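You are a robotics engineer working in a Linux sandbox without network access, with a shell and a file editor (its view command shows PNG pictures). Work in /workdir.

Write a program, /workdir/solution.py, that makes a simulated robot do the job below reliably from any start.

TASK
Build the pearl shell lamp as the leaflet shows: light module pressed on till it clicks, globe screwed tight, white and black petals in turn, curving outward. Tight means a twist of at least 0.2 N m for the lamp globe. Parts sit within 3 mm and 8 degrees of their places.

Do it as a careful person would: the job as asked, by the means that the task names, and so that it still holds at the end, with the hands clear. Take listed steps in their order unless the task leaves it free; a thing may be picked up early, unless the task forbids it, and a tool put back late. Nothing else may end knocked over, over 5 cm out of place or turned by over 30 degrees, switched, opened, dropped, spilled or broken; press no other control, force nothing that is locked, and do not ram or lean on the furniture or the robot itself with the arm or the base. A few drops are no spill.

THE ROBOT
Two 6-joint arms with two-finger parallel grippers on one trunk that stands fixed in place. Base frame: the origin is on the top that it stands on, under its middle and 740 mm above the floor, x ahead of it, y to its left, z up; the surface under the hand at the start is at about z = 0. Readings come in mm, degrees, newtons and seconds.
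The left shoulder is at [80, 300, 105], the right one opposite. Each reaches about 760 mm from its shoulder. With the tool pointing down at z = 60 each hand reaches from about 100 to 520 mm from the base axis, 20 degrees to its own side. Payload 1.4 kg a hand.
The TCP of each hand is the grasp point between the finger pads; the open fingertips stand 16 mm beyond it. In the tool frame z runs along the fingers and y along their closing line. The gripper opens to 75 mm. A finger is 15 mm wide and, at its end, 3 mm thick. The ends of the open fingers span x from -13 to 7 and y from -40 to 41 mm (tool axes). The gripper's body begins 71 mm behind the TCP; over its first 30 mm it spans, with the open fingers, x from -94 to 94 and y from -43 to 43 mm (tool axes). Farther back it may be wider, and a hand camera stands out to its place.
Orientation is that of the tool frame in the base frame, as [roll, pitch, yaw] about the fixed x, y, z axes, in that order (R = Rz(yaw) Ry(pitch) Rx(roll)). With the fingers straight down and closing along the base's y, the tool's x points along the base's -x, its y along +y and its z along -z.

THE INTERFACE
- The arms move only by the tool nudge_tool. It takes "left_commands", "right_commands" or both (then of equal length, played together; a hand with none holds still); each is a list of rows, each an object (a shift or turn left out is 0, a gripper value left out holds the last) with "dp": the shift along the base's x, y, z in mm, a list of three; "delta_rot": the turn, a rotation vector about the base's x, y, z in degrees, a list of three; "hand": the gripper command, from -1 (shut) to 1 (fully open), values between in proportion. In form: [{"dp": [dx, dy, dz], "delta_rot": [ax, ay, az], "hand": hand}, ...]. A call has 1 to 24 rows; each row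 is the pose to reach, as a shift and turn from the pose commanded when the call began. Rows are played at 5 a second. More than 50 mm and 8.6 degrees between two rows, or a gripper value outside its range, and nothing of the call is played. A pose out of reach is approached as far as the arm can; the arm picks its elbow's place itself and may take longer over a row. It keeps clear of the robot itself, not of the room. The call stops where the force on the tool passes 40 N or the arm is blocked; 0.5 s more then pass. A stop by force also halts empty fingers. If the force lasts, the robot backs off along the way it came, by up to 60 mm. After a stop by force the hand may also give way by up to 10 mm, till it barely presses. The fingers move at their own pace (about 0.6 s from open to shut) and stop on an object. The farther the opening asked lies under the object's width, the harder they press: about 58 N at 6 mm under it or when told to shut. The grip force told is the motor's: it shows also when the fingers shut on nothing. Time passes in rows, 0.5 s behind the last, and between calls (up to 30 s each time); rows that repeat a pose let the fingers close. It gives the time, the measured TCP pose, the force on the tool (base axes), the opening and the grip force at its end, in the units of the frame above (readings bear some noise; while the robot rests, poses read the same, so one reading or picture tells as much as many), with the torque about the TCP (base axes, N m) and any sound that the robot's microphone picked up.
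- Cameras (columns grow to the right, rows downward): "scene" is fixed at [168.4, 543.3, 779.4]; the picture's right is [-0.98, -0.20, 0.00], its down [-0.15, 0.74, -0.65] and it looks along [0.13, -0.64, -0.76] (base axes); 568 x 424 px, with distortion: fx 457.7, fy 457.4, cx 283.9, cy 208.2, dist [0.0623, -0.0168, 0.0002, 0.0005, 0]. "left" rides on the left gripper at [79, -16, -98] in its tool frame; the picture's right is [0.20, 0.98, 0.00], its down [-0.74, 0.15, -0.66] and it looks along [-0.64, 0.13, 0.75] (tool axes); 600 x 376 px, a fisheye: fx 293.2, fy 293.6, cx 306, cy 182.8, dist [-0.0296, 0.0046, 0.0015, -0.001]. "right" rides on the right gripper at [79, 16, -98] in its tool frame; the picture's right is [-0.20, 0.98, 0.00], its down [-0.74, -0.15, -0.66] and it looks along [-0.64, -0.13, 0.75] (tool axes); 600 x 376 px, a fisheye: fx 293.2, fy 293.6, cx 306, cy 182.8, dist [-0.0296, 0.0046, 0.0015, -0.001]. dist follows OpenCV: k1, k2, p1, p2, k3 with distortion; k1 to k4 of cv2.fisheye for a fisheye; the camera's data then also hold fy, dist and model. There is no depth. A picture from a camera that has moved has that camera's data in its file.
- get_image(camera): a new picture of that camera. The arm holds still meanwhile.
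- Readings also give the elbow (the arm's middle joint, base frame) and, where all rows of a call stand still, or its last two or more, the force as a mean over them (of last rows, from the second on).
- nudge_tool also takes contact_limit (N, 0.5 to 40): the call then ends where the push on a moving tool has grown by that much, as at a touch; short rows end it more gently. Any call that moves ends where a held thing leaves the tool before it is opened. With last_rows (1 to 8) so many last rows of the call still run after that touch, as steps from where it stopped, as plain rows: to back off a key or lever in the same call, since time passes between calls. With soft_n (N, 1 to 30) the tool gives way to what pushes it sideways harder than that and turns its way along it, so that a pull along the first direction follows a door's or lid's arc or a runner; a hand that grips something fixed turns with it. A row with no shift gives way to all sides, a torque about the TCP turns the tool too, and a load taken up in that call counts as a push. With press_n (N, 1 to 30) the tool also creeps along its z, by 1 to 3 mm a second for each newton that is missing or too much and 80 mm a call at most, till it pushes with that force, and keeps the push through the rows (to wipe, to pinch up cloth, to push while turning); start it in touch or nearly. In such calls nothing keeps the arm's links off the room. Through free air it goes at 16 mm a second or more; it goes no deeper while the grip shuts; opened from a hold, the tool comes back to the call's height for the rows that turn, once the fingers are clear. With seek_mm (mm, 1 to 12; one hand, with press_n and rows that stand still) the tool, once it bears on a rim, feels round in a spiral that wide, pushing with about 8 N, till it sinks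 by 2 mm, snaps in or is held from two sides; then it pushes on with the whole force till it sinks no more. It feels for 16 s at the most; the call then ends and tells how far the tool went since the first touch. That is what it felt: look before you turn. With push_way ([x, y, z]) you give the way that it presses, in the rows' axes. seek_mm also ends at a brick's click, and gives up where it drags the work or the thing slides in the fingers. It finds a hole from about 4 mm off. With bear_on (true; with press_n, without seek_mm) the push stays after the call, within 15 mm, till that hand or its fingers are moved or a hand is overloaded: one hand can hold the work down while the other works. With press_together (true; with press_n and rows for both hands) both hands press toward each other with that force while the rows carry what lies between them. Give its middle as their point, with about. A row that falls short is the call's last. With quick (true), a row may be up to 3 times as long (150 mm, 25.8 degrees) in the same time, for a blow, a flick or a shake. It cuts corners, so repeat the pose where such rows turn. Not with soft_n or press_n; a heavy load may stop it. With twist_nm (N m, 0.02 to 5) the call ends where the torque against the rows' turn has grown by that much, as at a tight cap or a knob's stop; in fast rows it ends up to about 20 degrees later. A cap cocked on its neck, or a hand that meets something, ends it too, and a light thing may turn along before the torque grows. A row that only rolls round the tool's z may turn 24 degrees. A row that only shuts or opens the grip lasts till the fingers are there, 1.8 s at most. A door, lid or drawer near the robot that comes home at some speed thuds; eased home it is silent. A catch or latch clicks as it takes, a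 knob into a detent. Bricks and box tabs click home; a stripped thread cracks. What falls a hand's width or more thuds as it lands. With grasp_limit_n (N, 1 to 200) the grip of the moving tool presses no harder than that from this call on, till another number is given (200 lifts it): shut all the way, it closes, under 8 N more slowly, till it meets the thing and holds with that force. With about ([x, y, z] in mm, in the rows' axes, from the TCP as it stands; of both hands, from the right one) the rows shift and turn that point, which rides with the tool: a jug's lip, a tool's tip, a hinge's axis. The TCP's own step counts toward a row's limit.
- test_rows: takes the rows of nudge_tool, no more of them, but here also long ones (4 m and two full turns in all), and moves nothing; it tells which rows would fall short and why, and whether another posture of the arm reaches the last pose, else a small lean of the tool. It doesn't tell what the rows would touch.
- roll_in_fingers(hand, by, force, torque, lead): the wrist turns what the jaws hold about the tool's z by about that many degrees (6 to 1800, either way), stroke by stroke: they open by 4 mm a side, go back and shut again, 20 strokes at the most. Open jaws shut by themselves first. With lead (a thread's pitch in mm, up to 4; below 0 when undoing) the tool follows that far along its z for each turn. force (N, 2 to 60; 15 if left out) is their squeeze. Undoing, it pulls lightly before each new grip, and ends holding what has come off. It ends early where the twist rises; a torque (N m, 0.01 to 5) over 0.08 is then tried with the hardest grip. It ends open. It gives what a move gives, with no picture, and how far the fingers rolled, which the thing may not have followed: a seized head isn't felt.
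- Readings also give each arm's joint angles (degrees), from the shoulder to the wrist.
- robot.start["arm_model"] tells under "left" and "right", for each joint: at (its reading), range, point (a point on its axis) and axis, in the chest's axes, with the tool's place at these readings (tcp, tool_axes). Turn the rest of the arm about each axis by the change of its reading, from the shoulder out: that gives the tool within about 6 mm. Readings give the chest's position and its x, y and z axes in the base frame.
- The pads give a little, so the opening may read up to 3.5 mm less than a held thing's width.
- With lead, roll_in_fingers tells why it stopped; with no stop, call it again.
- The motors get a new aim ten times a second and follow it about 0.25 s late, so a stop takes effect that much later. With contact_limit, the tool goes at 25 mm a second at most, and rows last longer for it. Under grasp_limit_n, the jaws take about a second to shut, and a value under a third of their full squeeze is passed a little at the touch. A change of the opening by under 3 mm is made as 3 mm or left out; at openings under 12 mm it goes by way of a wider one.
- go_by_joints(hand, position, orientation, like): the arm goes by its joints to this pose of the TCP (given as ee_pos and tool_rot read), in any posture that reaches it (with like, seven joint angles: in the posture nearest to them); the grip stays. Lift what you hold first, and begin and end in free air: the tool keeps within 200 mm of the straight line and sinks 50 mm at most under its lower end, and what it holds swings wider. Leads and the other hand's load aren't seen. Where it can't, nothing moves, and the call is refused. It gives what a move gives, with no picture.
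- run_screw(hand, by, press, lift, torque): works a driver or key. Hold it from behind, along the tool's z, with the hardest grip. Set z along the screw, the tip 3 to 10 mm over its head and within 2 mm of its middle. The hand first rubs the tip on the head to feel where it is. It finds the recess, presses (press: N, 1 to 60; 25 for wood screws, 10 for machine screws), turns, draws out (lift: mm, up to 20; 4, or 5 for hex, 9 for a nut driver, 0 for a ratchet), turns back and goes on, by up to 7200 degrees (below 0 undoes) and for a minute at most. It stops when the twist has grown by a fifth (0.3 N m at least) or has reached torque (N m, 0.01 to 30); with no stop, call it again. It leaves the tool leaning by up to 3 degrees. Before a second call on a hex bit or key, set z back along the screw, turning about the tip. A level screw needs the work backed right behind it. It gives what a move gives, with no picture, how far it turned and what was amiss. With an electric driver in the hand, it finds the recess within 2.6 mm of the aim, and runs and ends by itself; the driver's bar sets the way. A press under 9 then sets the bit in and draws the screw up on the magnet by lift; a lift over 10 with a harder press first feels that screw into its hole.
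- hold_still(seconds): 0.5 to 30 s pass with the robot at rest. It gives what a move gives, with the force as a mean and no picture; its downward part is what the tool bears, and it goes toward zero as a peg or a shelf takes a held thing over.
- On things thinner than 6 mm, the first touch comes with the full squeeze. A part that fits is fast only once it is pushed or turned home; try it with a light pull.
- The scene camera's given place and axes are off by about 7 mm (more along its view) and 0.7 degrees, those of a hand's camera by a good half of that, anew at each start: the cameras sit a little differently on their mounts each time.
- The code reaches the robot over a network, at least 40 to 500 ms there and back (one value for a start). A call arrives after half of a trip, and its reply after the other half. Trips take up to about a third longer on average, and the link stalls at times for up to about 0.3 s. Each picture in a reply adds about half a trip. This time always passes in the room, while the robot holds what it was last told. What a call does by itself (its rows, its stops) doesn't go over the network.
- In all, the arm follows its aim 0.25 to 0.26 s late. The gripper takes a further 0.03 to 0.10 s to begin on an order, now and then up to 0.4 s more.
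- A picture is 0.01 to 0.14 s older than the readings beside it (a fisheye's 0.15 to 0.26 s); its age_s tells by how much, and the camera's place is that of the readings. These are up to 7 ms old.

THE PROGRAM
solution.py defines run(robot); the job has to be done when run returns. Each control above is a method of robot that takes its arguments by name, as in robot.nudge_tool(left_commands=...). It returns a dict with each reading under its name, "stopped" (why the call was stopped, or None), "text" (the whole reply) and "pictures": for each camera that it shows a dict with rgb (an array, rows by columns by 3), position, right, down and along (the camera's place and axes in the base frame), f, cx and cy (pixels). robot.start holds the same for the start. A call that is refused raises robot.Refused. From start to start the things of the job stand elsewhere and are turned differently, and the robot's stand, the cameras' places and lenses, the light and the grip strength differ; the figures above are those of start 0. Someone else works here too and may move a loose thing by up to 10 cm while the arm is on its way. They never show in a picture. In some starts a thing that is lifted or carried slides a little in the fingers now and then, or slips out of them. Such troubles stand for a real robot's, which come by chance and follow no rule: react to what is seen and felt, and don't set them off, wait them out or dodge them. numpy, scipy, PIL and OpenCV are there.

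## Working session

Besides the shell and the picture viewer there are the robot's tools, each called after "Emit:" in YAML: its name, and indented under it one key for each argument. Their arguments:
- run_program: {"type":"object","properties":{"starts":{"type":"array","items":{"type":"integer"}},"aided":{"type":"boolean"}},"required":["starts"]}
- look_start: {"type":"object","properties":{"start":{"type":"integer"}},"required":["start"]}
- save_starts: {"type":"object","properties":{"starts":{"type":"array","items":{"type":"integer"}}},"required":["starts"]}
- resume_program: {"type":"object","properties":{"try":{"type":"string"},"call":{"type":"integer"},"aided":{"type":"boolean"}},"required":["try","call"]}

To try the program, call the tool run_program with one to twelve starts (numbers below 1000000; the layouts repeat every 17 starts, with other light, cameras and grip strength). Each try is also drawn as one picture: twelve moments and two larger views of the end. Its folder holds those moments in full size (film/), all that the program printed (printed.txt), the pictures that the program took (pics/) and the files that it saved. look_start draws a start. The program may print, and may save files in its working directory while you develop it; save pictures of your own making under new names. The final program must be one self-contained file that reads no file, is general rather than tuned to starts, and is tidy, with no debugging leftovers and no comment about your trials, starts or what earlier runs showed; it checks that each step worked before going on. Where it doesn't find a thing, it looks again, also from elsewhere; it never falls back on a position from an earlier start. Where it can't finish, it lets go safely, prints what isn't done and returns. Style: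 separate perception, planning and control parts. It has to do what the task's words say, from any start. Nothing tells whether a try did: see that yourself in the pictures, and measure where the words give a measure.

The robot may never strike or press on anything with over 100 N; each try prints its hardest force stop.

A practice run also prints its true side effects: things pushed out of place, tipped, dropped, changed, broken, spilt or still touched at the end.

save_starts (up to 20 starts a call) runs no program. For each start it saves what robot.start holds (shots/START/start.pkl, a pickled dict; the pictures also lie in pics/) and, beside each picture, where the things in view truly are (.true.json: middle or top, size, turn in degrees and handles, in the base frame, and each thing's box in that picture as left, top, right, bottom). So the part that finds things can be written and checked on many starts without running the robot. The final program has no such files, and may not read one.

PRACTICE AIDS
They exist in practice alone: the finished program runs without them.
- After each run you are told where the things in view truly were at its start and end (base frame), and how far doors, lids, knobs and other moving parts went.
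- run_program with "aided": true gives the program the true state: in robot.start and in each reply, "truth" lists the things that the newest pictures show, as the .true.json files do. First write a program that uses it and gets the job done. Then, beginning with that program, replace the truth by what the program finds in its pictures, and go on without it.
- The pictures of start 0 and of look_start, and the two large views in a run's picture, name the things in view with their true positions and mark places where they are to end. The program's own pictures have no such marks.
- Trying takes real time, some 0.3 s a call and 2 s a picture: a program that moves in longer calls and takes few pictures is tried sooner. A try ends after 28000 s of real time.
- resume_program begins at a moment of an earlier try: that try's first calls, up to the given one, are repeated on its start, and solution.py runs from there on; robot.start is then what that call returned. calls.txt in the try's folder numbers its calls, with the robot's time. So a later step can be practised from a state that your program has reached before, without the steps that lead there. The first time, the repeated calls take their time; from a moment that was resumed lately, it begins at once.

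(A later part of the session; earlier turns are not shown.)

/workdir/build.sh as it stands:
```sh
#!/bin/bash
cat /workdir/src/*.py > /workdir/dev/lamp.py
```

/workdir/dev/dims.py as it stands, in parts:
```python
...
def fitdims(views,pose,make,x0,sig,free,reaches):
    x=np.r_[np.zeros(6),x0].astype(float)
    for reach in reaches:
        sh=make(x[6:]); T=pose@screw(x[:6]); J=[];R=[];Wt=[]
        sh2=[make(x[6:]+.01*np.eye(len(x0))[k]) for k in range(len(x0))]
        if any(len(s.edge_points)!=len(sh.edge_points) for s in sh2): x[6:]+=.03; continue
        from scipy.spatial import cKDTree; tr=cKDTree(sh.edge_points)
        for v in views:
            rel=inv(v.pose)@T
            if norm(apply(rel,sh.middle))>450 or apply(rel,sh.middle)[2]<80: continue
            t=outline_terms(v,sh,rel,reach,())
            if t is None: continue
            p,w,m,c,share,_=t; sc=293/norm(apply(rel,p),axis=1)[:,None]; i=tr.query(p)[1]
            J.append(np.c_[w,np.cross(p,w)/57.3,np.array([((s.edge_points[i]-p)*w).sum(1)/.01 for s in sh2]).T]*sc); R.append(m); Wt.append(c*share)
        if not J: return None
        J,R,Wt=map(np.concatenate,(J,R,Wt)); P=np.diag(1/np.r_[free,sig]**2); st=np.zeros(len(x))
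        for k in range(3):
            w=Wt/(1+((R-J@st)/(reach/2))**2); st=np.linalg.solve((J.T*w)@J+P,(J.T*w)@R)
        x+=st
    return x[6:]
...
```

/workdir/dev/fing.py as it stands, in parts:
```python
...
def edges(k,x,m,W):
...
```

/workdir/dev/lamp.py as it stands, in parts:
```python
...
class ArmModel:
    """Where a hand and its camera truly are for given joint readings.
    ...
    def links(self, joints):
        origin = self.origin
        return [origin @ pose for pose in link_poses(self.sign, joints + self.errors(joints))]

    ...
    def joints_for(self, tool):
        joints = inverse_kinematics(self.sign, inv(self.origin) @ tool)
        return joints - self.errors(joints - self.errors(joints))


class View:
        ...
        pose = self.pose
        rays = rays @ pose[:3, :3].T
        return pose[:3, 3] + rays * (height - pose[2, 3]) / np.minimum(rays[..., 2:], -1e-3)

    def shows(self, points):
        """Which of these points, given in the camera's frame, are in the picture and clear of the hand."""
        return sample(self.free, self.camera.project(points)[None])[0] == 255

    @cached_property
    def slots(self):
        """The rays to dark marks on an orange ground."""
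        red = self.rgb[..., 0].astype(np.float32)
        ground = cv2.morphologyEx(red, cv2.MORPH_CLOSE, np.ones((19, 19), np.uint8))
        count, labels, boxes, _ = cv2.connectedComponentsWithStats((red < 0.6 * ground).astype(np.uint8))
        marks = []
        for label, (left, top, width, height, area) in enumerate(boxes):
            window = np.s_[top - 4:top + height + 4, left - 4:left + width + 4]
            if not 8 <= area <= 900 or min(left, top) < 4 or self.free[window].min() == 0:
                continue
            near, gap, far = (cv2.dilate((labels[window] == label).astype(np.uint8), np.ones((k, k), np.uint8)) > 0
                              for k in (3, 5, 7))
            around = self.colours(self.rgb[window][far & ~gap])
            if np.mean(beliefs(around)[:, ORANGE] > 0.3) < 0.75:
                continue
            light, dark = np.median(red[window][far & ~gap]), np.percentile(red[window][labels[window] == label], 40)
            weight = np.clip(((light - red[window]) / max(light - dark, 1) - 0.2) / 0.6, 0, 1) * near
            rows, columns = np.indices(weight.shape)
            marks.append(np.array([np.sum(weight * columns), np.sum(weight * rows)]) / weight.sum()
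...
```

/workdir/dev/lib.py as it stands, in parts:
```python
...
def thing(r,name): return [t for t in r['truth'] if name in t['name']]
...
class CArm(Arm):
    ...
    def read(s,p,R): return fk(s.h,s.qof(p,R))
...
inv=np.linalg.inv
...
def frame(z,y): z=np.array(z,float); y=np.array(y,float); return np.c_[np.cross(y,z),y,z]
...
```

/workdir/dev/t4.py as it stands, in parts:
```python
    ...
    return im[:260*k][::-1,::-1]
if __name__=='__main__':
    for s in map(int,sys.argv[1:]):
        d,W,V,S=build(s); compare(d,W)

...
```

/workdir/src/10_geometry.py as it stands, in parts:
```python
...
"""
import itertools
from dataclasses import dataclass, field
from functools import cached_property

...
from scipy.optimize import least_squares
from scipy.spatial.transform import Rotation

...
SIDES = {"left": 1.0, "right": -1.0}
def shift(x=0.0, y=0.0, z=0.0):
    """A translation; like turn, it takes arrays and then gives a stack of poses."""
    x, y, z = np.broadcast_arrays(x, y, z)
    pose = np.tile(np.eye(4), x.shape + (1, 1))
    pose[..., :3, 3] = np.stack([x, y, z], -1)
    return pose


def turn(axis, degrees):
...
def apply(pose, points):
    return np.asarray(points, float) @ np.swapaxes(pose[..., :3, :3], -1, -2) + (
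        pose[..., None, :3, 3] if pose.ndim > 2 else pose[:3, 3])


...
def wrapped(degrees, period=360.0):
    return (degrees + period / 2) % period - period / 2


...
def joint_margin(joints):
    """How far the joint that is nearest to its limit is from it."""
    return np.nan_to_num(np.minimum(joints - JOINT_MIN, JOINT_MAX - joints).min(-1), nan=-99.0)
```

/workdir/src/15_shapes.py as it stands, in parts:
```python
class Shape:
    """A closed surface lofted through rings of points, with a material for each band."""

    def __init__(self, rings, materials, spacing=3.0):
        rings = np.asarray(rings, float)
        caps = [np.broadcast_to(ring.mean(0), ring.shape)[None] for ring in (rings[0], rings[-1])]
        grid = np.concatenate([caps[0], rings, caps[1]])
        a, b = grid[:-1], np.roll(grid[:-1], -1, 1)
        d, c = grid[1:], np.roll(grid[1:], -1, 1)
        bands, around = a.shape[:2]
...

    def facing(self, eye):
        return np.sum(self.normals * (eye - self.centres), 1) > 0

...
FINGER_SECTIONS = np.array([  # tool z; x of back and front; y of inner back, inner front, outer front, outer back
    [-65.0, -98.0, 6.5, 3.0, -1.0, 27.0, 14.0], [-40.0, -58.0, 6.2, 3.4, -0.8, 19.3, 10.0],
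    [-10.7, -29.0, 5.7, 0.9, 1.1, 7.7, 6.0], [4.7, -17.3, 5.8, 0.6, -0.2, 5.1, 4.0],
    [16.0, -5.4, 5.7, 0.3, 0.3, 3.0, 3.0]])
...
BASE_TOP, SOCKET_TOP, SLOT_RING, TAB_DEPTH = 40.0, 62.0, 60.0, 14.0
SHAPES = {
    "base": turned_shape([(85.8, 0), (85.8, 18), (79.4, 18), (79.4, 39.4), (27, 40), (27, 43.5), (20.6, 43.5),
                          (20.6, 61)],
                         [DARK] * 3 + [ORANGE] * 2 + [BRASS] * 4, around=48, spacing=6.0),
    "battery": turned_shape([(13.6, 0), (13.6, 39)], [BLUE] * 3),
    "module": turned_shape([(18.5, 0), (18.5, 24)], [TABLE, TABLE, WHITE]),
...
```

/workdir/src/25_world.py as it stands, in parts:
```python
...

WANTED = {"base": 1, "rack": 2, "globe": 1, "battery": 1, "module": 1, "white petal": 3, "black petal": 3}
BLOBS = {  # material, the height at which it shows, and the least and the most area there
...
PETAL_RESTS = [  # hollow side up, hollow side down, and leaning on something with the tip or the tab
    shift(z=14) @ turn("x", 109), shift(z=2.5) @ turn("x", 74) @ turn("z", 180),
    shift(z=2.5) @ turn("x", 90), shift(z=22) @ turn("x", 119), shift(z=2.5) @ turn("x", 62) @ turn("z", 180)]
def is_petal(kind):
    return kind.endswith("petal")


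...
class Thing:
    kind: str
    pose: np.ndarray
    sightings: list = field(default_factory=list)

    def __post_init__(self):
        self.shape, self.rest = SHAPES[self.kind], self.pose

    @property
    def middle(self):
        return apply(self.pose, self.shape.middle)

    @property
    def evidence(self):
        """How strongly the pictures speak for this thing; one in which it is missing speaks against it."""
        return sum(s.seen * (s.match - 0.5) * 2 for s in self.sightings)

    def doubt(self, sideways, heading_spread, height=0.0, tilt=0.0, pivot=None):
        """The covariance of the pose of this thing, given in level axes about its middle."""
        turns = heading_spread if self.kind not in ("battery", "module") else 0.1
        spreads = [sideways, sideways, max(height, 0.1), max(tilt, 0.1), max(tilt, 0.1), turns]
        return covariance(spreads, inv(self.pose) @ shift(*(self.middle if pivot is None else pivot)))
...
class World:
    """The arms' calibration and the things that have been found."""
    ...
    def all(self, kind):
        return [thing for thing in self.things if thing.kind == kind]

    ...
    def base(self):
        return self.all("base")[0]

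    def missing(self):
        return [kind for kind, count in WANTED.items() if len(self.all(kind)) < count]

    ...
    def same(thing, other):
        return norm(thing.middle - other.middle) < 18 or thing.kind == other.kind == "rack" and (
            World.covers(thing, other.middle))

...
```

```bash
cd /workdir
python - <<'E'
s=open('src/15_shapes.py').read()
s=s.replace('''    def facing(self, eye):''','''    @cached_property
    def skin(self):
        """Points all over the surface, about 3 mm apart."""
        points = []
        for a, b, c, d in self.quads:
            u, v = (np.linspace(0, 1, int(max(norm(p - q), norm(r - s)) / 2.5) + 2)
                    for p, q, r, s in ((a, b, c, d), (a, d, b, c)))
            u, v = (grid.reshape(-1, 1) for grid in np.meshgrid(u, v))
            points.append((a * (1 - u) + b * u) * (1 - v) + (d * (1 - u) + c * u) * v)
        return thinned(np.concatenate(points), 3.0)

    def facing(self, eye):''')
s=s.replace('''class Shape:
''','''def thinned(points, cell):
    return points[np.unique(np.round(points / cell), axis=0, return_index=True)[1]]


class Shape:
''')
open('src/15_shapes.py','w').write(s)
s=open('src/10_geometry.py').read()
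s=s.replace("from functools import cached_property","from functools import cached_property, lru_cache").replace("from scipy.spatial.transform","from scipy.spatial import cKDTree\nfrom scipy.spatial.distance import cdist\nfrom scipy.spatial.transform").replace("import itertools\n","import heapq\nimport itertools\n")
open('src/10_geometry.py','w').write(s)
E
cat > src/30_room.py <<'E'


# ======================================================================================
# PLANNING: free space, paths, grasps and the way of each part to the lamp
# ======================================================================================

OPEN = 75.0
PARKED = np.array([-45.0, -30, 97, 70, 90, 0])
JOINT_WEIGHTS = np.array([1.5, 1.3, 1.0, 0.9, 0.9, 0.7])
FAR = 30.0  # clearances beyond this are not told apart
LEAFLET_FOOT, LEAFLET_LEAN = 470.0, 0.73  # the leaflet stands behind the parts and leans back

# Bodies are lists of balls: x, y, z, radius.
ARM_BALLS = [
    np.array([(0, 0, z, 38) for z in (60, 110, 160, 210)] + [(0, 0, 264, 48)]),
    np.array([(x, 0, 60, 38) for x in (20, 70, 120, 170, 210)]),
    np.array([(0, 0, 0, 44), (37, 0, 0, 40)]),
    np.array([(0, 0, 0, 40)])]
PALM_BALLS = np.array([(x, y, -82, 22) for x in (-76, -45, -14) for y in (-27, 0, 27)]
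                      + [(-44, 0, z, 33) for z in (-110, -135)] + [(25, 0, -106, 18), (52, 0, -104, 20)])
FIXED_BALLS = np.array([(62, 300 * side, z, 50) for side in (1, -1) for z in (35, 70, 108)]
                       + [(-2, 0, 15, 55)] + [(-5 - 0.25 * z, 0, z, 42) for z in range(60, 700, 45)])
PLATES = np.array([(x, y * side, 6) for x in range(21, 96, 4) for y in range(203, 406, 4) for side in (1, -1)])


@lru_cache(maxsize=64)
def hand_balls(side, gap):
    balls = []
    for z in (14.5, 10, 5, 0, -6, -13, -21, -30, -41, -54):
        back, front, *edges = (np.interp(z, FINGER_SECTIONS[:, 0], column) for column in FINGER_SECTIONS.T[1:])
        size = (edges[2] - edges[1]) / 2
        for x in np.linspace(back + size * 0.6, front - size * 0.8, int((front - back) / (2 * size + 1)) + 2):
            inner, outer = (np.interp(x, (back, front), pair) for pair in (edges[:2], edges[:1:-1]))
            radius = max((outer - inner) / 2, 0.7 * size)
            balls += [(x, way * (gap / 2 + inner + radius), z, radius) for way in (1, -1)]
    return np.r_[balls, PALM_BALLS, [(*ArmModel.MOUNT * [1, SIDES[side], 1], 25)]]


@lru_cache(maxsize=None)
def part_balls(kind):
    points = thinned(SHAPES[kind].skin, 12.0)
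    return np.c_[points, np.full(len(points), 3.0)]


def placed(pose, balls):
    points = apply(pose, balls[:, :3])
    return np.concatenate([points, np.broadcast_to(balls[:, 3:], points.shape[:-1] + (1,))], -1)


def gap_between(balls, others):
    """The least gap between each of several bodies and one other body."""
    flat = balls.reshape(-1, 4)
    gaps = (cdist(flat[:, :3], others[:, :3]) - others[:, 3]).min(1) - flat[:, 3]
    return gaps.reshape(balls.shape[:-1]).min(-1)


@dataclass
class Posture:
    """An arm's joints, the gap of its fingers, and the balls of what it holds, in the tool's frame."""

    joints: np.ndarray
    gap: float = OPEN
    load: np.ndarray = field(default_factory=lambda: np.zeros((0, 4)))


def arm_balls(arm, posture):
    """The balls of the upper arm, of the rest of the arm, and of the hand with its load."""
    *links, tool = arm.links(posture.joints)
    upper, *lower = (placed(link, balls) for link, balls in zip(links, ARM_BALLS))
    return upper, np.concatenate(lower, -2), placed(tool, np.r_[hand_balls(arm.side, round(posture.gap)), posture.load])


class Room:
    """The free space of one arm among the things and beside the other arm."""

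    def __init__(self, world, side, things, other=None):
        self.world, self.side, self.arm = world, side, world.arms[side]
        self.cloud = cKDTree(np.concatenate([PLATES] + [apply(thing.pose, thing.shape.skin) for thing in things]))
        self.height = self.cloud.maxes[2]
        self.bodies = np.concatenate([FIXED_BALLS, *arm_balls(world.arms[other_side(side)], other or Posture(PARKED))])
        self.wall = world.free_ahead

    def clearance(self, joints, gap, load=None):
        """How far the arm keeps from everything, for each row of joint angles."""
        posture = Posture(joints, gap) if load is None else Posture(joints, gap, load)
        upper, lower, hand = arm_balls(self.arm, posture)
        balls = np.concatenate([lower, hand], 1)
        x, _, z, radius = np.moveaxis(balls, -1, 0)
        gaps = np.minimum(z - radius + 3 * (radius < 3), FAR)
        gaps = np.minimum(gaps, np.where(z - radius < 290, (self.wall - x + LEAFLET_LEAN * z) * 0.8 - radius, FAR))
        for chosen, size in ((radius < 8, 8), (radius >= 8, 45)):
            chosen &= z - radius < self.height + FAR
            near = self.cloud.query(balls[chosen][:, :3], distance_upper_bound=FAR + size)[0]
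            gaps[chosen] = np.minimum(gaps[chosen], near - radius[chosen])
        near = (cdist(self.bodies[:, :3], balls[:, [0, 5, 7, 8, -1], :3].reshape(-1, 3)).min(1) < 330)
        gaps = np.minimum(gaps.min(1), gap_between(balls, self.bodies[near]) if near.any() else FAR)
        own = norm(hand[:, :, None, :3] - upper[:, None, :, :3], axis=-1) - hand[:, :, None, 3] - upper[:, None, :, 3]
        return np.minimum(gaps, own.min((1, 2)))

    def costs(self, stations, least=2.0):
        """The cost of each candidate that has to pass all stations, each of tool poses and a gap."""
        joints = [self.arm.joints_for(tools) for tools, _ in stations]
        margin = np.min([joint_margin(q) for q in joints], 0)
        stretch = np.nan_to_num(np.min([q[:, 2] for q in joints], 0))
        room = np.where((margin > 3) & (stretch > 26), FAR, -np.inf)
        for q, (_, gaps) in zip(joints, stations):
            gaps = np.broadcast_to(gaps, room.shape)
            for gap in np.unique(gaps):
                chosen = (gaps == gap) & (room > least)
                if chosen.any():
                    room[chosen] = np.minimum(room[chosen], self.clearance(q[chosen], gap))
        cost = 8 / np.maximum(margin, 1) + 6 / np.maximum(room - least + 1, 1) + np.maximum(50 - stretch, 0) / 15
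        return np.where(room > least, cost, np.inf)

    def path(self, start, goal, gap, load=None):
        """Joint angles to pass on the way from start to goal, or None."""
        ends = np.array([start, goal])
        nodes = [ends] + [self.arm.joints_for(shift(z=rise) @ self.arm.tool(ends)) for rise in (40, 90, 160)]
        for posture in ([-25, 95, 70, 90], [-10, 70, 75, 90], [-50, 110, 60, 90]):
            nodes.append(np.c_[ends[:, 0], [posture] * 2, ends[:, 5]])
        random = np.random.default_rng(0)
        for extra in (0, 40, 150):
            nodes.append(start + random.random((extra, 1)) * (goal - start) + random.normal(0, 25, (extra, 6)))
            points = np.concatenate(nodes)
            points = np.r_[ends, points[2:][joint_margin(points[2:]) > 3]]
            room = self.clearance(points, gap, load)
            usable = (room > 8) | (np.arange(len(points)) < 2)
            way = self.shortest_way(points[usable], room[usable], gap, load)
            if way is not None:
                return way
        return None

    def shortest_way(self, points, room, gap, load):
        queue, reached = [(0.0, 0.0, 0, [])], set()
        lengths = cdist(points * JOINT_WEIGHTS, points * JOINT_WEIGHTS) + 5
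        for _ in range(600):
            if not queue:
                break
            _, length, node, way = heapq.heappop(queue)
            if node in reached or way and not self.passable(points[[way[-1], node]], room[[way[-1], node]], gap, load):
                continue
            if node == 1:
                return points[way[1:] + [1]]
            reached.add(node)
            for onward in set(range(len(points))) - reached:
                total = length + lengths[node, onward]
                heapq.heappush(queue, (total + lengths[onward, 1] * (onward != 1), total, onward, way + [node]))
        return None

    def passable(self, ends, room, gap, load):
        """Whether a straight move of the joints keeps well clear; less is asked close to tight ends."""
        travel = 7 * norm((ends[1] - ends[0]) * JOINT_WEIGHTS)
        share = np.linspace(0, 1, int(travel / 20) + 3)[1:-1]
        needed = np.minimum(room[0] - 1 + share * travel / 25, room[1] - 1 + (1 - share) * travel / 25)
        joints = ends[0] + share[:, None] * (ends[1] - ends[0])
        return all((self.clearance(joints[k::3], gap, load) > np.minimum(needed[k::3], 20)).all()
                   for k in (1, 0, 2) if len(share) > k)


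def other_side(side):
    return "right" if side == "left" else "left"
E
cat > src/35_routes.py <<'E'


# ---- grasps and routes ----

APPROACH = 65.0  # how far before a grasp the hand stops to look
HOVER = 14.0  # how far above its seat's mouth a part is held for the last look
PAD = shift(1, 0, -8)  # from the middle of the pads to the tool
LEAN_IN, LEAN_ALONG = 15.0, 7.0  # a petal's tilt when a corner of its tab is set into the slot
PINCH_SLOPE = 28.0
ROUND_PARTS = {  # the width, the opening to take it with, and the heights at which the pads may hold it
    "battery": (27.0, 46, (33.0, 9.0)), "module": (35.5, 54, (15.0, 7.0)), "globe": (56.5, OPEN, (47.0, 31.0))}
SEATS = {  # the height of the foot of each round part where it begins to enter, and where it comes to rest
    "battery": (SOCKET_TOP, BASE_TOP), "module": (80.0, SOCKET_TOP), "globe": (86.0, 53.0)}


@dataclass(eq=False)
class Grasp:
    """The tool's pose in a part's frame, the fingers' gap before and after, and how much it is disliked."""

    tool: np.ndarray
    opening: float
    width: float
    cost: float = 0.0


@dataclass(eq=False)
class Step:
    """One action with a part: pick, pass (to the other hand), lay (down) or fit (into the lamp)."""

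    action: str
    side: str
    grasp: Grasp
    pose: np.ndarray
    cost: float
    seat: np.ndarray = None

    @property
    def tool(self):
        return self.pose @ self.grasp.tool


@lru_cache(maxsize=None)
def round_grasps(kind):
    """Grasps across the diameter, from the top (tilt 0) round to the bottom."""
    width, opening, heights = ROUND_PARTS[kind]
    return [Grasp(shift(z=height) @ turn("x", 180) @ turn("y", tilt) @ PAD, opening, width,
                  min(abs(wrapped(tilt, 180 if kind != "globe" else 90)), 45) / 30)
            for height in heights for tilt in range(-180, 180, 15)]


@lru_cache(maxsize=None)
def tab_grasps():
    """Grasps across a petal's tab from either face, leaning along it and, if need be, askew."""
    grasps = []
    for face, flip, lean, (depth, low), (roll, askew), opening in itertools.product(
            (1, -1), (0, 180), range(-45, 61, 15), ((6.5, 0), (4, 0.4), (2.2, 1)),
            ((0, 0), (12, 0), (-12, 0), (0, 20), (0, -20), (24, 0), (-24, 0)), (34, 25)):
        across = turn("z", -90 * face) @ turn("y", 90) @ turn("z", 180)
        tool = (shift(z=7) @ turn("z", roll) @ turn("y", askew) @ across @ turn("y", lean) @ turn("z", flip)
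                @ shift(0, 0, depth - 16))
        cost = abs(lean) / 60 + low + (roll / 12) ** 2 + abs(askew) / 10 + (opening < 30) * 0.7 + (flip == 0) * 0.3
        grasps.append(Grasp(tool, opening, 15.0, cost))
    return grasps


@lru_cache(maxsize=None)
def pinch_grasps():
    """Grasps on both faces of a petal's blade, from its tip and swung to either side."""
    along = shift(0, 12.4, 72) @ turn("x", 180 - PINCH_SLOPE)
    return [Grasp(along @ turn("y", swing) @ turn("z", flip) @ PAD, 36, 3.8, (swing / 40) ** 2)
            for swing in range(-75, 76, 15) for flip in (0, 180)]


def part_turns(kind):
    """The turns about its own axis that leave a part looking the same."""
    return turn("z", np.zeros(1) if is_petal(kind) else np.arange(0.0, 360, 15))


def slot_pose(base, slot):
    """The pose of a petal in a slot, its hollow side outward."""
    return base @ turn("z", 60.0 * slot - 90) @ shift(0, SLOT_RING, BASE_TOP - TAB_DEPTH)


def drag_way(grasp_tool):
    """The way along a slot that leads away from the wrist."""
    return np.where(grasp_tool[..., 0, 2] < 0, -1.0, 1.0)


def leaning(way, share=1.0):
    return turn("x", LEAN_IN * share) @ turn("y", LEAN_ALONG * share * way)


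def best_steps(action, side, grasps, poses, costs, seat=None):
    """For each grasp, the step with its cheapest pose; costs has a row for each pose."""
    return [Step(action, side, grasp, poses[column.argmin()], column.min() + grasp.cost, seat)
            for grasp, column in zip(grasps, costs.reshape(len(poses), -1).T) if column.min() < np.inf]


def tools_for(poses, grasps):
    return (poses[:, None] @ np.array([grasp.tool for grasp in grasps])).reshape(-1, 4, 4)


def pick_steps(room, kind, pose, grasps=None, action="pick"):
    """The ways in which one hand can take a part that lies at this pose, or lay it there."""
    if grasps is None:
        grasps = tab_grasps() if is_petal(kind) else round_grasps(kind)
    poses = pose @ part_turns(kind)
    tools, openings = tools_for(poses, grasps), np.tile([grasp.opening for grasp in grasps], len(poses))
    costs = np.full(len(tools), np.inf)
    down = (tools[:, 2, 2] < -0.3) & (abs(tools[:, 2, 1]) < 0.6)
    costs[down] = room.costs([(station[down], openings[down]) for station in (
        tools, tools @ shift(z=-12), tools @ shift(z=-30), tools @ shift(z=-APPROACH), shift(z=45) @ tools)])
    return best_steps(action, room.side, grasps, poses, costs + 1.5 * (1 + tools[:, 2, 2]) + abs(tools[:, 2, 1]))


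def fit_steps(room, kind, seat, grasps=None):
    """The ways in which one hand can set a part into its seat and leave it there."""
    if grasps is None:
        grasps = pinch_grasps() if is_petal(kind) else round_grasps(kind)
    poses = seat @ part_turns(kind)
    tools = tools_for(poses, grasps)
    widths = np.tile([round(grasp.width) for grasp in grasps], len(poses))
    loose = np.minimum(widths + 20, OPEN)
    if is_petal(kind):
        held = np.array([grasp.tool for grasp in grasps])
        entering = seat @ shift(z=TAB_DEPTH) @ leaning(drag_way(held)) @ held
    else:
        entering = shift(z=SEATS[kind][0] - SEATS[kind][1]) @ tools
    stations = [(shift(z=2) @ tools, loose), (entering, widths), (shift(z=HOVER + 10) @ entering, widths),
                (tools @ shift(z=-25), loose), (tools @ shift(z=-50), loose)]
    return best_steps("fit", room.side, grasps, poses, room.costs(stations, 1.0) + 3 * (1 + tools[:, 2, 2]), seat)


def hands_apart(side, grasp, other_grasp):
    """The gap between two hands on one part, while the second comes and the first leaves."""
    gaps = []
    for back, other_back in ((0, 0), (0, 25), (0, APPROACH), (25, 0), (APPROACH, 0)):
        giver = placed(grasp.tool @ shift(z=-back), hand_balls(side, round(min(grasp.width + 16, OPEN))))
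        taker = hand_balls(other_side(side), round(other_grasp.opening))
        gaps.append(gap_between(placed(other_grasp.tool @ shift(z=-other_back), taker), giver))
    return min(gaps)


class Planner:
    """Chooses the next step that brings a part nearer to one of its seats."""

    def __init__(self, world, kind, seats):
        self.world, self.kind, self.seats = world, kind, seats
        self.rooms = {side: Room(world, side, world.things) for side in SIDES}
        self.fits = {side: sorted((step for seat, extra in seats for step in self.priced(side, seat, extra)),
                                  key=lambda step: step.cost) for side in SIDES}

    def priced(self, side, seat, extra, grasps=None):
        steps = fit_steps(self.rooms[side], self.kind, seat, grasps)
        for step in steps:
            step.cost += extra
        return steps

    def from_table(self, pose, rooms=None, may_lay=True):
        """The best way to pick up a part; its cost includes all that has to follow."""
        picks = [step for room in (rooms or self.rooms).values() for step in pick_steps(room, self.kind, pose)]
        ranked = []
        for pick in picks:
            direct = [fit.cost for fit in self.fits[pick.side] if fit.grasp is pick.grasp]
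            passed = [fit.cost + 4 for fit in self.fits[other_side(pick.side)][:1]]
            ranked.append((pick.cost + min(direct + passed + [20]), len(ranked), pick))
        best = None
        for hope, _, pick in sorted(ranked)[:40 if may_lay else 3]:
            if best is not None and hope > best.cost - 0.7:
                break
            onward = self.from_hand(pick.side, pick.grasp, pick.pose if may_lay else None, quick=True)
            if onward is not None and (best is None or pick.cost + onward.cost < best.cost):
                best = Step("pick", pick.side, pick.grasp, pick.pose, pick.cost + onward.cost)
        return best

    def from_hand(self, side, grasp, lay_like=None, quick=False):
        """The best next step for a part in a hand; it may be laid down if a resting pose is given."""
        steps = []
        if not is_petal(self.kind) or grasp.width < 10:
            steps += [step for seat, extra in self.seats for step in self.priced(side, seat, extra, [grasp])]
        if not any(step.cost < 8 for step in steps):
            steps += self.passes(side, grasp)
        if lay_like is not None and not any(step.cost < 20 for step in steps):
            steps += [Step("lay", side, grasp, None, 20)] if quick else self.lay_steps(side, grasp, lay_like)
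        return min(steps, key=lambda step: step.cost, default=None)

    def passes(self, side, grasp):
        """The hand-over after which the other hand can fit the part best."""
        options = []
        for fit in self.fits[other_side(side)][:12]:
            for spin in turn("z", np.zeros(1) if is_petal(self.kind) else np.array([90.0, 270.0])):
                taking = Grasp(spin @ fit.grasp.tool, fit.grasp.opening, fit.grasp.width)
                gap = hands_apart(side, grasp, taking)
                if gap > 5:
                    options.append((fit.cost + 2 + 10 / gap, len(options), taking))
        best = None
        for cost, _, taking in sorted(options)[:6]:
            if best is None or cost < best.cost - 2:
                pose, strain = self.meeting(side, grasp, taking)
                if pose is not None and (best is None or cost + strain < best.cost):
                    best = Step("pass", other_side(side), taking, pose, cost + strain)
        return [best] if best else []

    def meeting(self, side, grasp, taking):
        """A pose of the part in the air at which both hands can hold it, and how strained that is."""
        random, count = np.random.default_rng(0), 2500
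        sign, other = SIDES[side], other_side(side)
        tools = (turn("z", -sign * random.uniform(0, 130, count)) @ turn("y", random.uniform(85, 180, count))
                 @ turn("z", random.uniform(0, 360, count)))
        poses = tools @ inv(grasp.tool)
        poses[:, :3, 3] = random.uniform([200, -130, 120], [400, 130, 280], (count, 3))
        stations = {hand: [poses @ hold.tool @ shift(z=-back) for back in (0, APPROACH + 10)]
                    for hand, hold in ((side, grasp), (other, taking))}
        joints = {hand: [self.world.arms[hand].joints_for(tools) for tools in stations[hand]] for hand in stations}
        margin = np.min([joint_margin(q) for hand in joints for q in joints[hand]], 0)
        gaze = sum(np.maximum((stations[hand][0] @ self.world.arms[hand].mount)[:, 2, :3] @ [0, -0.45, 1] + 0.7, 0)
                   for hand in stations)
        hope = 12 / np.maximum(margin, 0.1) + gaze + poses[:, 2, 3] / 300
        for index in np.argsort(hope)[:25]:
            if margin[index] < 6:
                continue
            bodies, clear = [], True
            for hand, hold in ((side, grasp), (other, taking)):
                ends = np.array([q[index] for q in joints[hand]])
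                load = placed(inv(hold.tool), part_balls(self.kind))
                clear = clear and self.rooms[hand].clearance(ends, hold.opening, load).min() > 25
                bodies.append(arm_balls(self.world.arms[hand], Posture(ends[0], hold.opening)))
            if clear and all(gap_between(np.concatenate(one[:2]), np.concatenate(two)) > 15
                             for one, two in (bodies, bodies[::-1])):
                return poses[index], hope[index]
        return None, np.inf

    def lay_steps(self, side, grasp, like):
        """The free place at which to lay a part so that it can be taken on from there."""
        random, count = np.random.default_rng(1), 400
        shape, room = SHAPES[self.kind], self.rooms[side]
        rest = resting_pose(self.kind, like)
        places = random.uniform([130, -330, 0], [430, 330, 0], (count, 3))
        poses = shift(*places.T) @ turn("z", random.uniform(0, 360, count)) @ rest
        space = room.cloud.query(apply(poses, shape.points[::3]).reshape(-1, 3))[0].reshape(count, -1).min(1)
        space = np.minimum(space, gap_between(placed(poses, part_balls(self.kind)), FIXED_BALLS))
        options = []
        for index in [k for k in np.argsort(abs(places[:, 1]) + abs(places[:, 0] - 250) / 2) if space[k] > 30][:60]:
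            for lay in pick_steps(room, self.kind, poses[index], [grasp], "lay"):
                things = self.world.things + [Thing(self.kind, lay.pose)]
                onward = self.from_table(lay.pose, {hand: Room(self.world, hand, things) for hand in SIDES}, False)
                if onward is not None:
                    options.append(Step("lay", side, grasp, lay.pose, 8 + lay.cost + onward.cost))
            if len(options) >= 4:
                break
        return options


def resting_pose(kind, like):
    """The pose, about the origin, in which a part rests steadily in about the given attitude."""
    if is_petal(kind):
        return shift(0, 50) @ PETAL_RESTS[0 if like[2, 1] > 0 else 1]
    shape = SHAPES[kind]
    if abs(like[2, 2]) < 0.7:
        return shift(-shape.middle[2], 0, shape.points[:, 0].max()) @ turn("y", 90)
    return np.eye(4) if like[2, 2] > 0 else shift(z=2 * shape.middle[2]) @ turn("x", 180)
E
python - <<'E'
s=open('/workdir/src/25_world.py').read()
s=s.replace('''    def missing(self):''','''    @property
    def free_ahead(self):
        """Up to where the table is free of the leaflet: at least as far as the parts lie."""
        return max([LEAFLET_FOOT] + [apply(t.pose, t.shape.points)[:, 0].max() + 15 for t in self.things])

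    def missing(self):''')
open('/workdir/src/25_world.py','w').write(s)
E
./build.sh; cd dev; cat > plan1.py <<'E'
from ds import *
import time,json
np.set_printoptions(precision=1,suppress=True,linewidth=220)
def world(L):
    st=pickle.load(open(f'/workdir/shots/{L}/start.pkl','rb')); W=World(st)
    if L<12: W.things=pickle.load(open(f'/tmp/world{102+L}.pkl','rb'))
    return W
def show(s): return None if s is None else f"{s.action} {s.side[0]} {s.cost:.1f}"
def carry(W,t,seats):
    t0=time.time(); P=Planner(W,t.kind,seats); s=P.from_table(t.pose); o=[show(s)]; W.things.remove(t); like=t.pose
    for i in range(6):
        if s is None or s.action=='fit': break
        if s.action=='lay':
            t=Thing(t.kind,s.pose); W.things.append(t); s=Planner(W,t.kind,seats).from_table(t.pose); W.things.remove(t)
        else: s=Planner(W,t.kind,seats).from_hand(s.side,s.grasp,like)
        o.append(show(s))
    print('  ',t.kind[:5],o,'%.1fs'%(time.time()-t0)); return s
if __name__=='__main__':
  for L in map(int,sys.argv[1:]):
    W=world(L); B=W.base.pose; print(L,B[:2,3])
    for k in ('battery','module','globe'):
        seat=B@shift(z=SEATS[k][1]); carry(W,W.all(k)[0],[(seat,0)]); W.things.append(Thing(k,seat))
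    for k,slots in (('white petal',[0,2,4]),('black petal',[1,3,5])):
        for t in W.all(k):
            seats=[(slot_pose(B,i),0) for i in slots]; s=carry(W,t,seats); i=0 if s is None or s.seat is None else [norm(x[0]-s.seat)<1 for x in seats].index(True)
            W.things.append(Thing(k,seats[i][0])); slots.pop(i)
E
sed -i "s/d,W,V,S=build(s); compare(d,W)/d,W,V,S=build(s); compare(d,W); pickle.dump([Thing(t.kind,t.pose) for t in W.things],open(f'\/tmp\/world{s}.pkl','wb'))/" t4.py; export OMP_NUM_THREADS=1 OPENBLAS_NUM_THREADS=1; (python t4.py 102 103 104 105 106 107 > /tmp/a.txt 2>&1 & python t4.py 108 109 110 111 112 113 > /tmp/b.txt 2>&1; wait); time python plan1.py 0
```

```text
0 [ 367.5 -104.8]
   batte ['pick l 4.5', 'fit l 2.4'] 0.4s
   modul ['pick r 2.8', 'fit r 1.6'] 0.6s
   globe ['pick r 6.7', 'fit r 4.6'] 0.5s
   white ['pick l 7.9', 'pass r 5.8', 'fit r 1.1'] 0.8s
   white ['pick l 7.6', 'pass r 5.8', 'fit r 1.5'] 0.4s
   white ['pick r 7.3', 'pass l 5.6', 'fit l 1.3'] 0.7s
   black ['pick r 9.4', 'pass l 5.2', 'fit l 1.2'] 0.4s
   black ['pick r 12.0', 'pass l 8.1', 'fit l 2.3'] 0.3s
   black ['pick r 14.4', 'pass l 8.7', 'fit l 2.3'] 0.3s
real	0m4.830s
user	0m4.758s
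sys	0m0.068s
```

```bash
cd /workdir && ls && wc -l src/*.py dev/*.py && cat build.sh
```

```text
build.sh
dev
pics
runs
shots
solution.py
src
start0
view
   137 src/10_geometry.py
   134 src/15_shapes.py
   338 src/20_vision.py
   288 src/25_world.py
   161 src/30_room.py
   261 src/35_routes.py
    23 dev/anch.py
    49 dev/cal.py
    57 dev/cal2.py
    18 dev/cal3.py
     9 dev/cal4.py
    42 dev/cal5.py
    48 dev/collect.py
    25 dev/cover.py
    33 dev/dims.py
    24 dev/ds.py
    38 dev/exp_insert.py
    20 dev/feas.py
    74 dev/fing.py
    15 dev/gmm.py
    41 dev/harvest.py
    11 dev/hull.py
    18 dev/kin.py
  1319 dev/lamp.py
   229 dev/lib.py
    11 dev/mkcal.py
    12 dev/mont.py
    33 dev/petdim.py
    54 dev/petfit.py
    26 dev/plan1.py
    17 dev/planhull.py
     8 dev/play.py
    39 dev/prof.py
    14 dev/sheet.py
    35 dev/stiff.py
     5 dev/stiff2.py
    14 dev/stiff3.py
     8 dev/t1.py
    14 dev/t2.py
    13 dev/t3.py
    38 dev/t4.py
    14 dev/t5.py
    11 dev/t6.py
    28 dev/truecal.py
  3806 total
#!/bin/bash
cat /workdir/src/*.py > /workdir/dev/lamp.py
```

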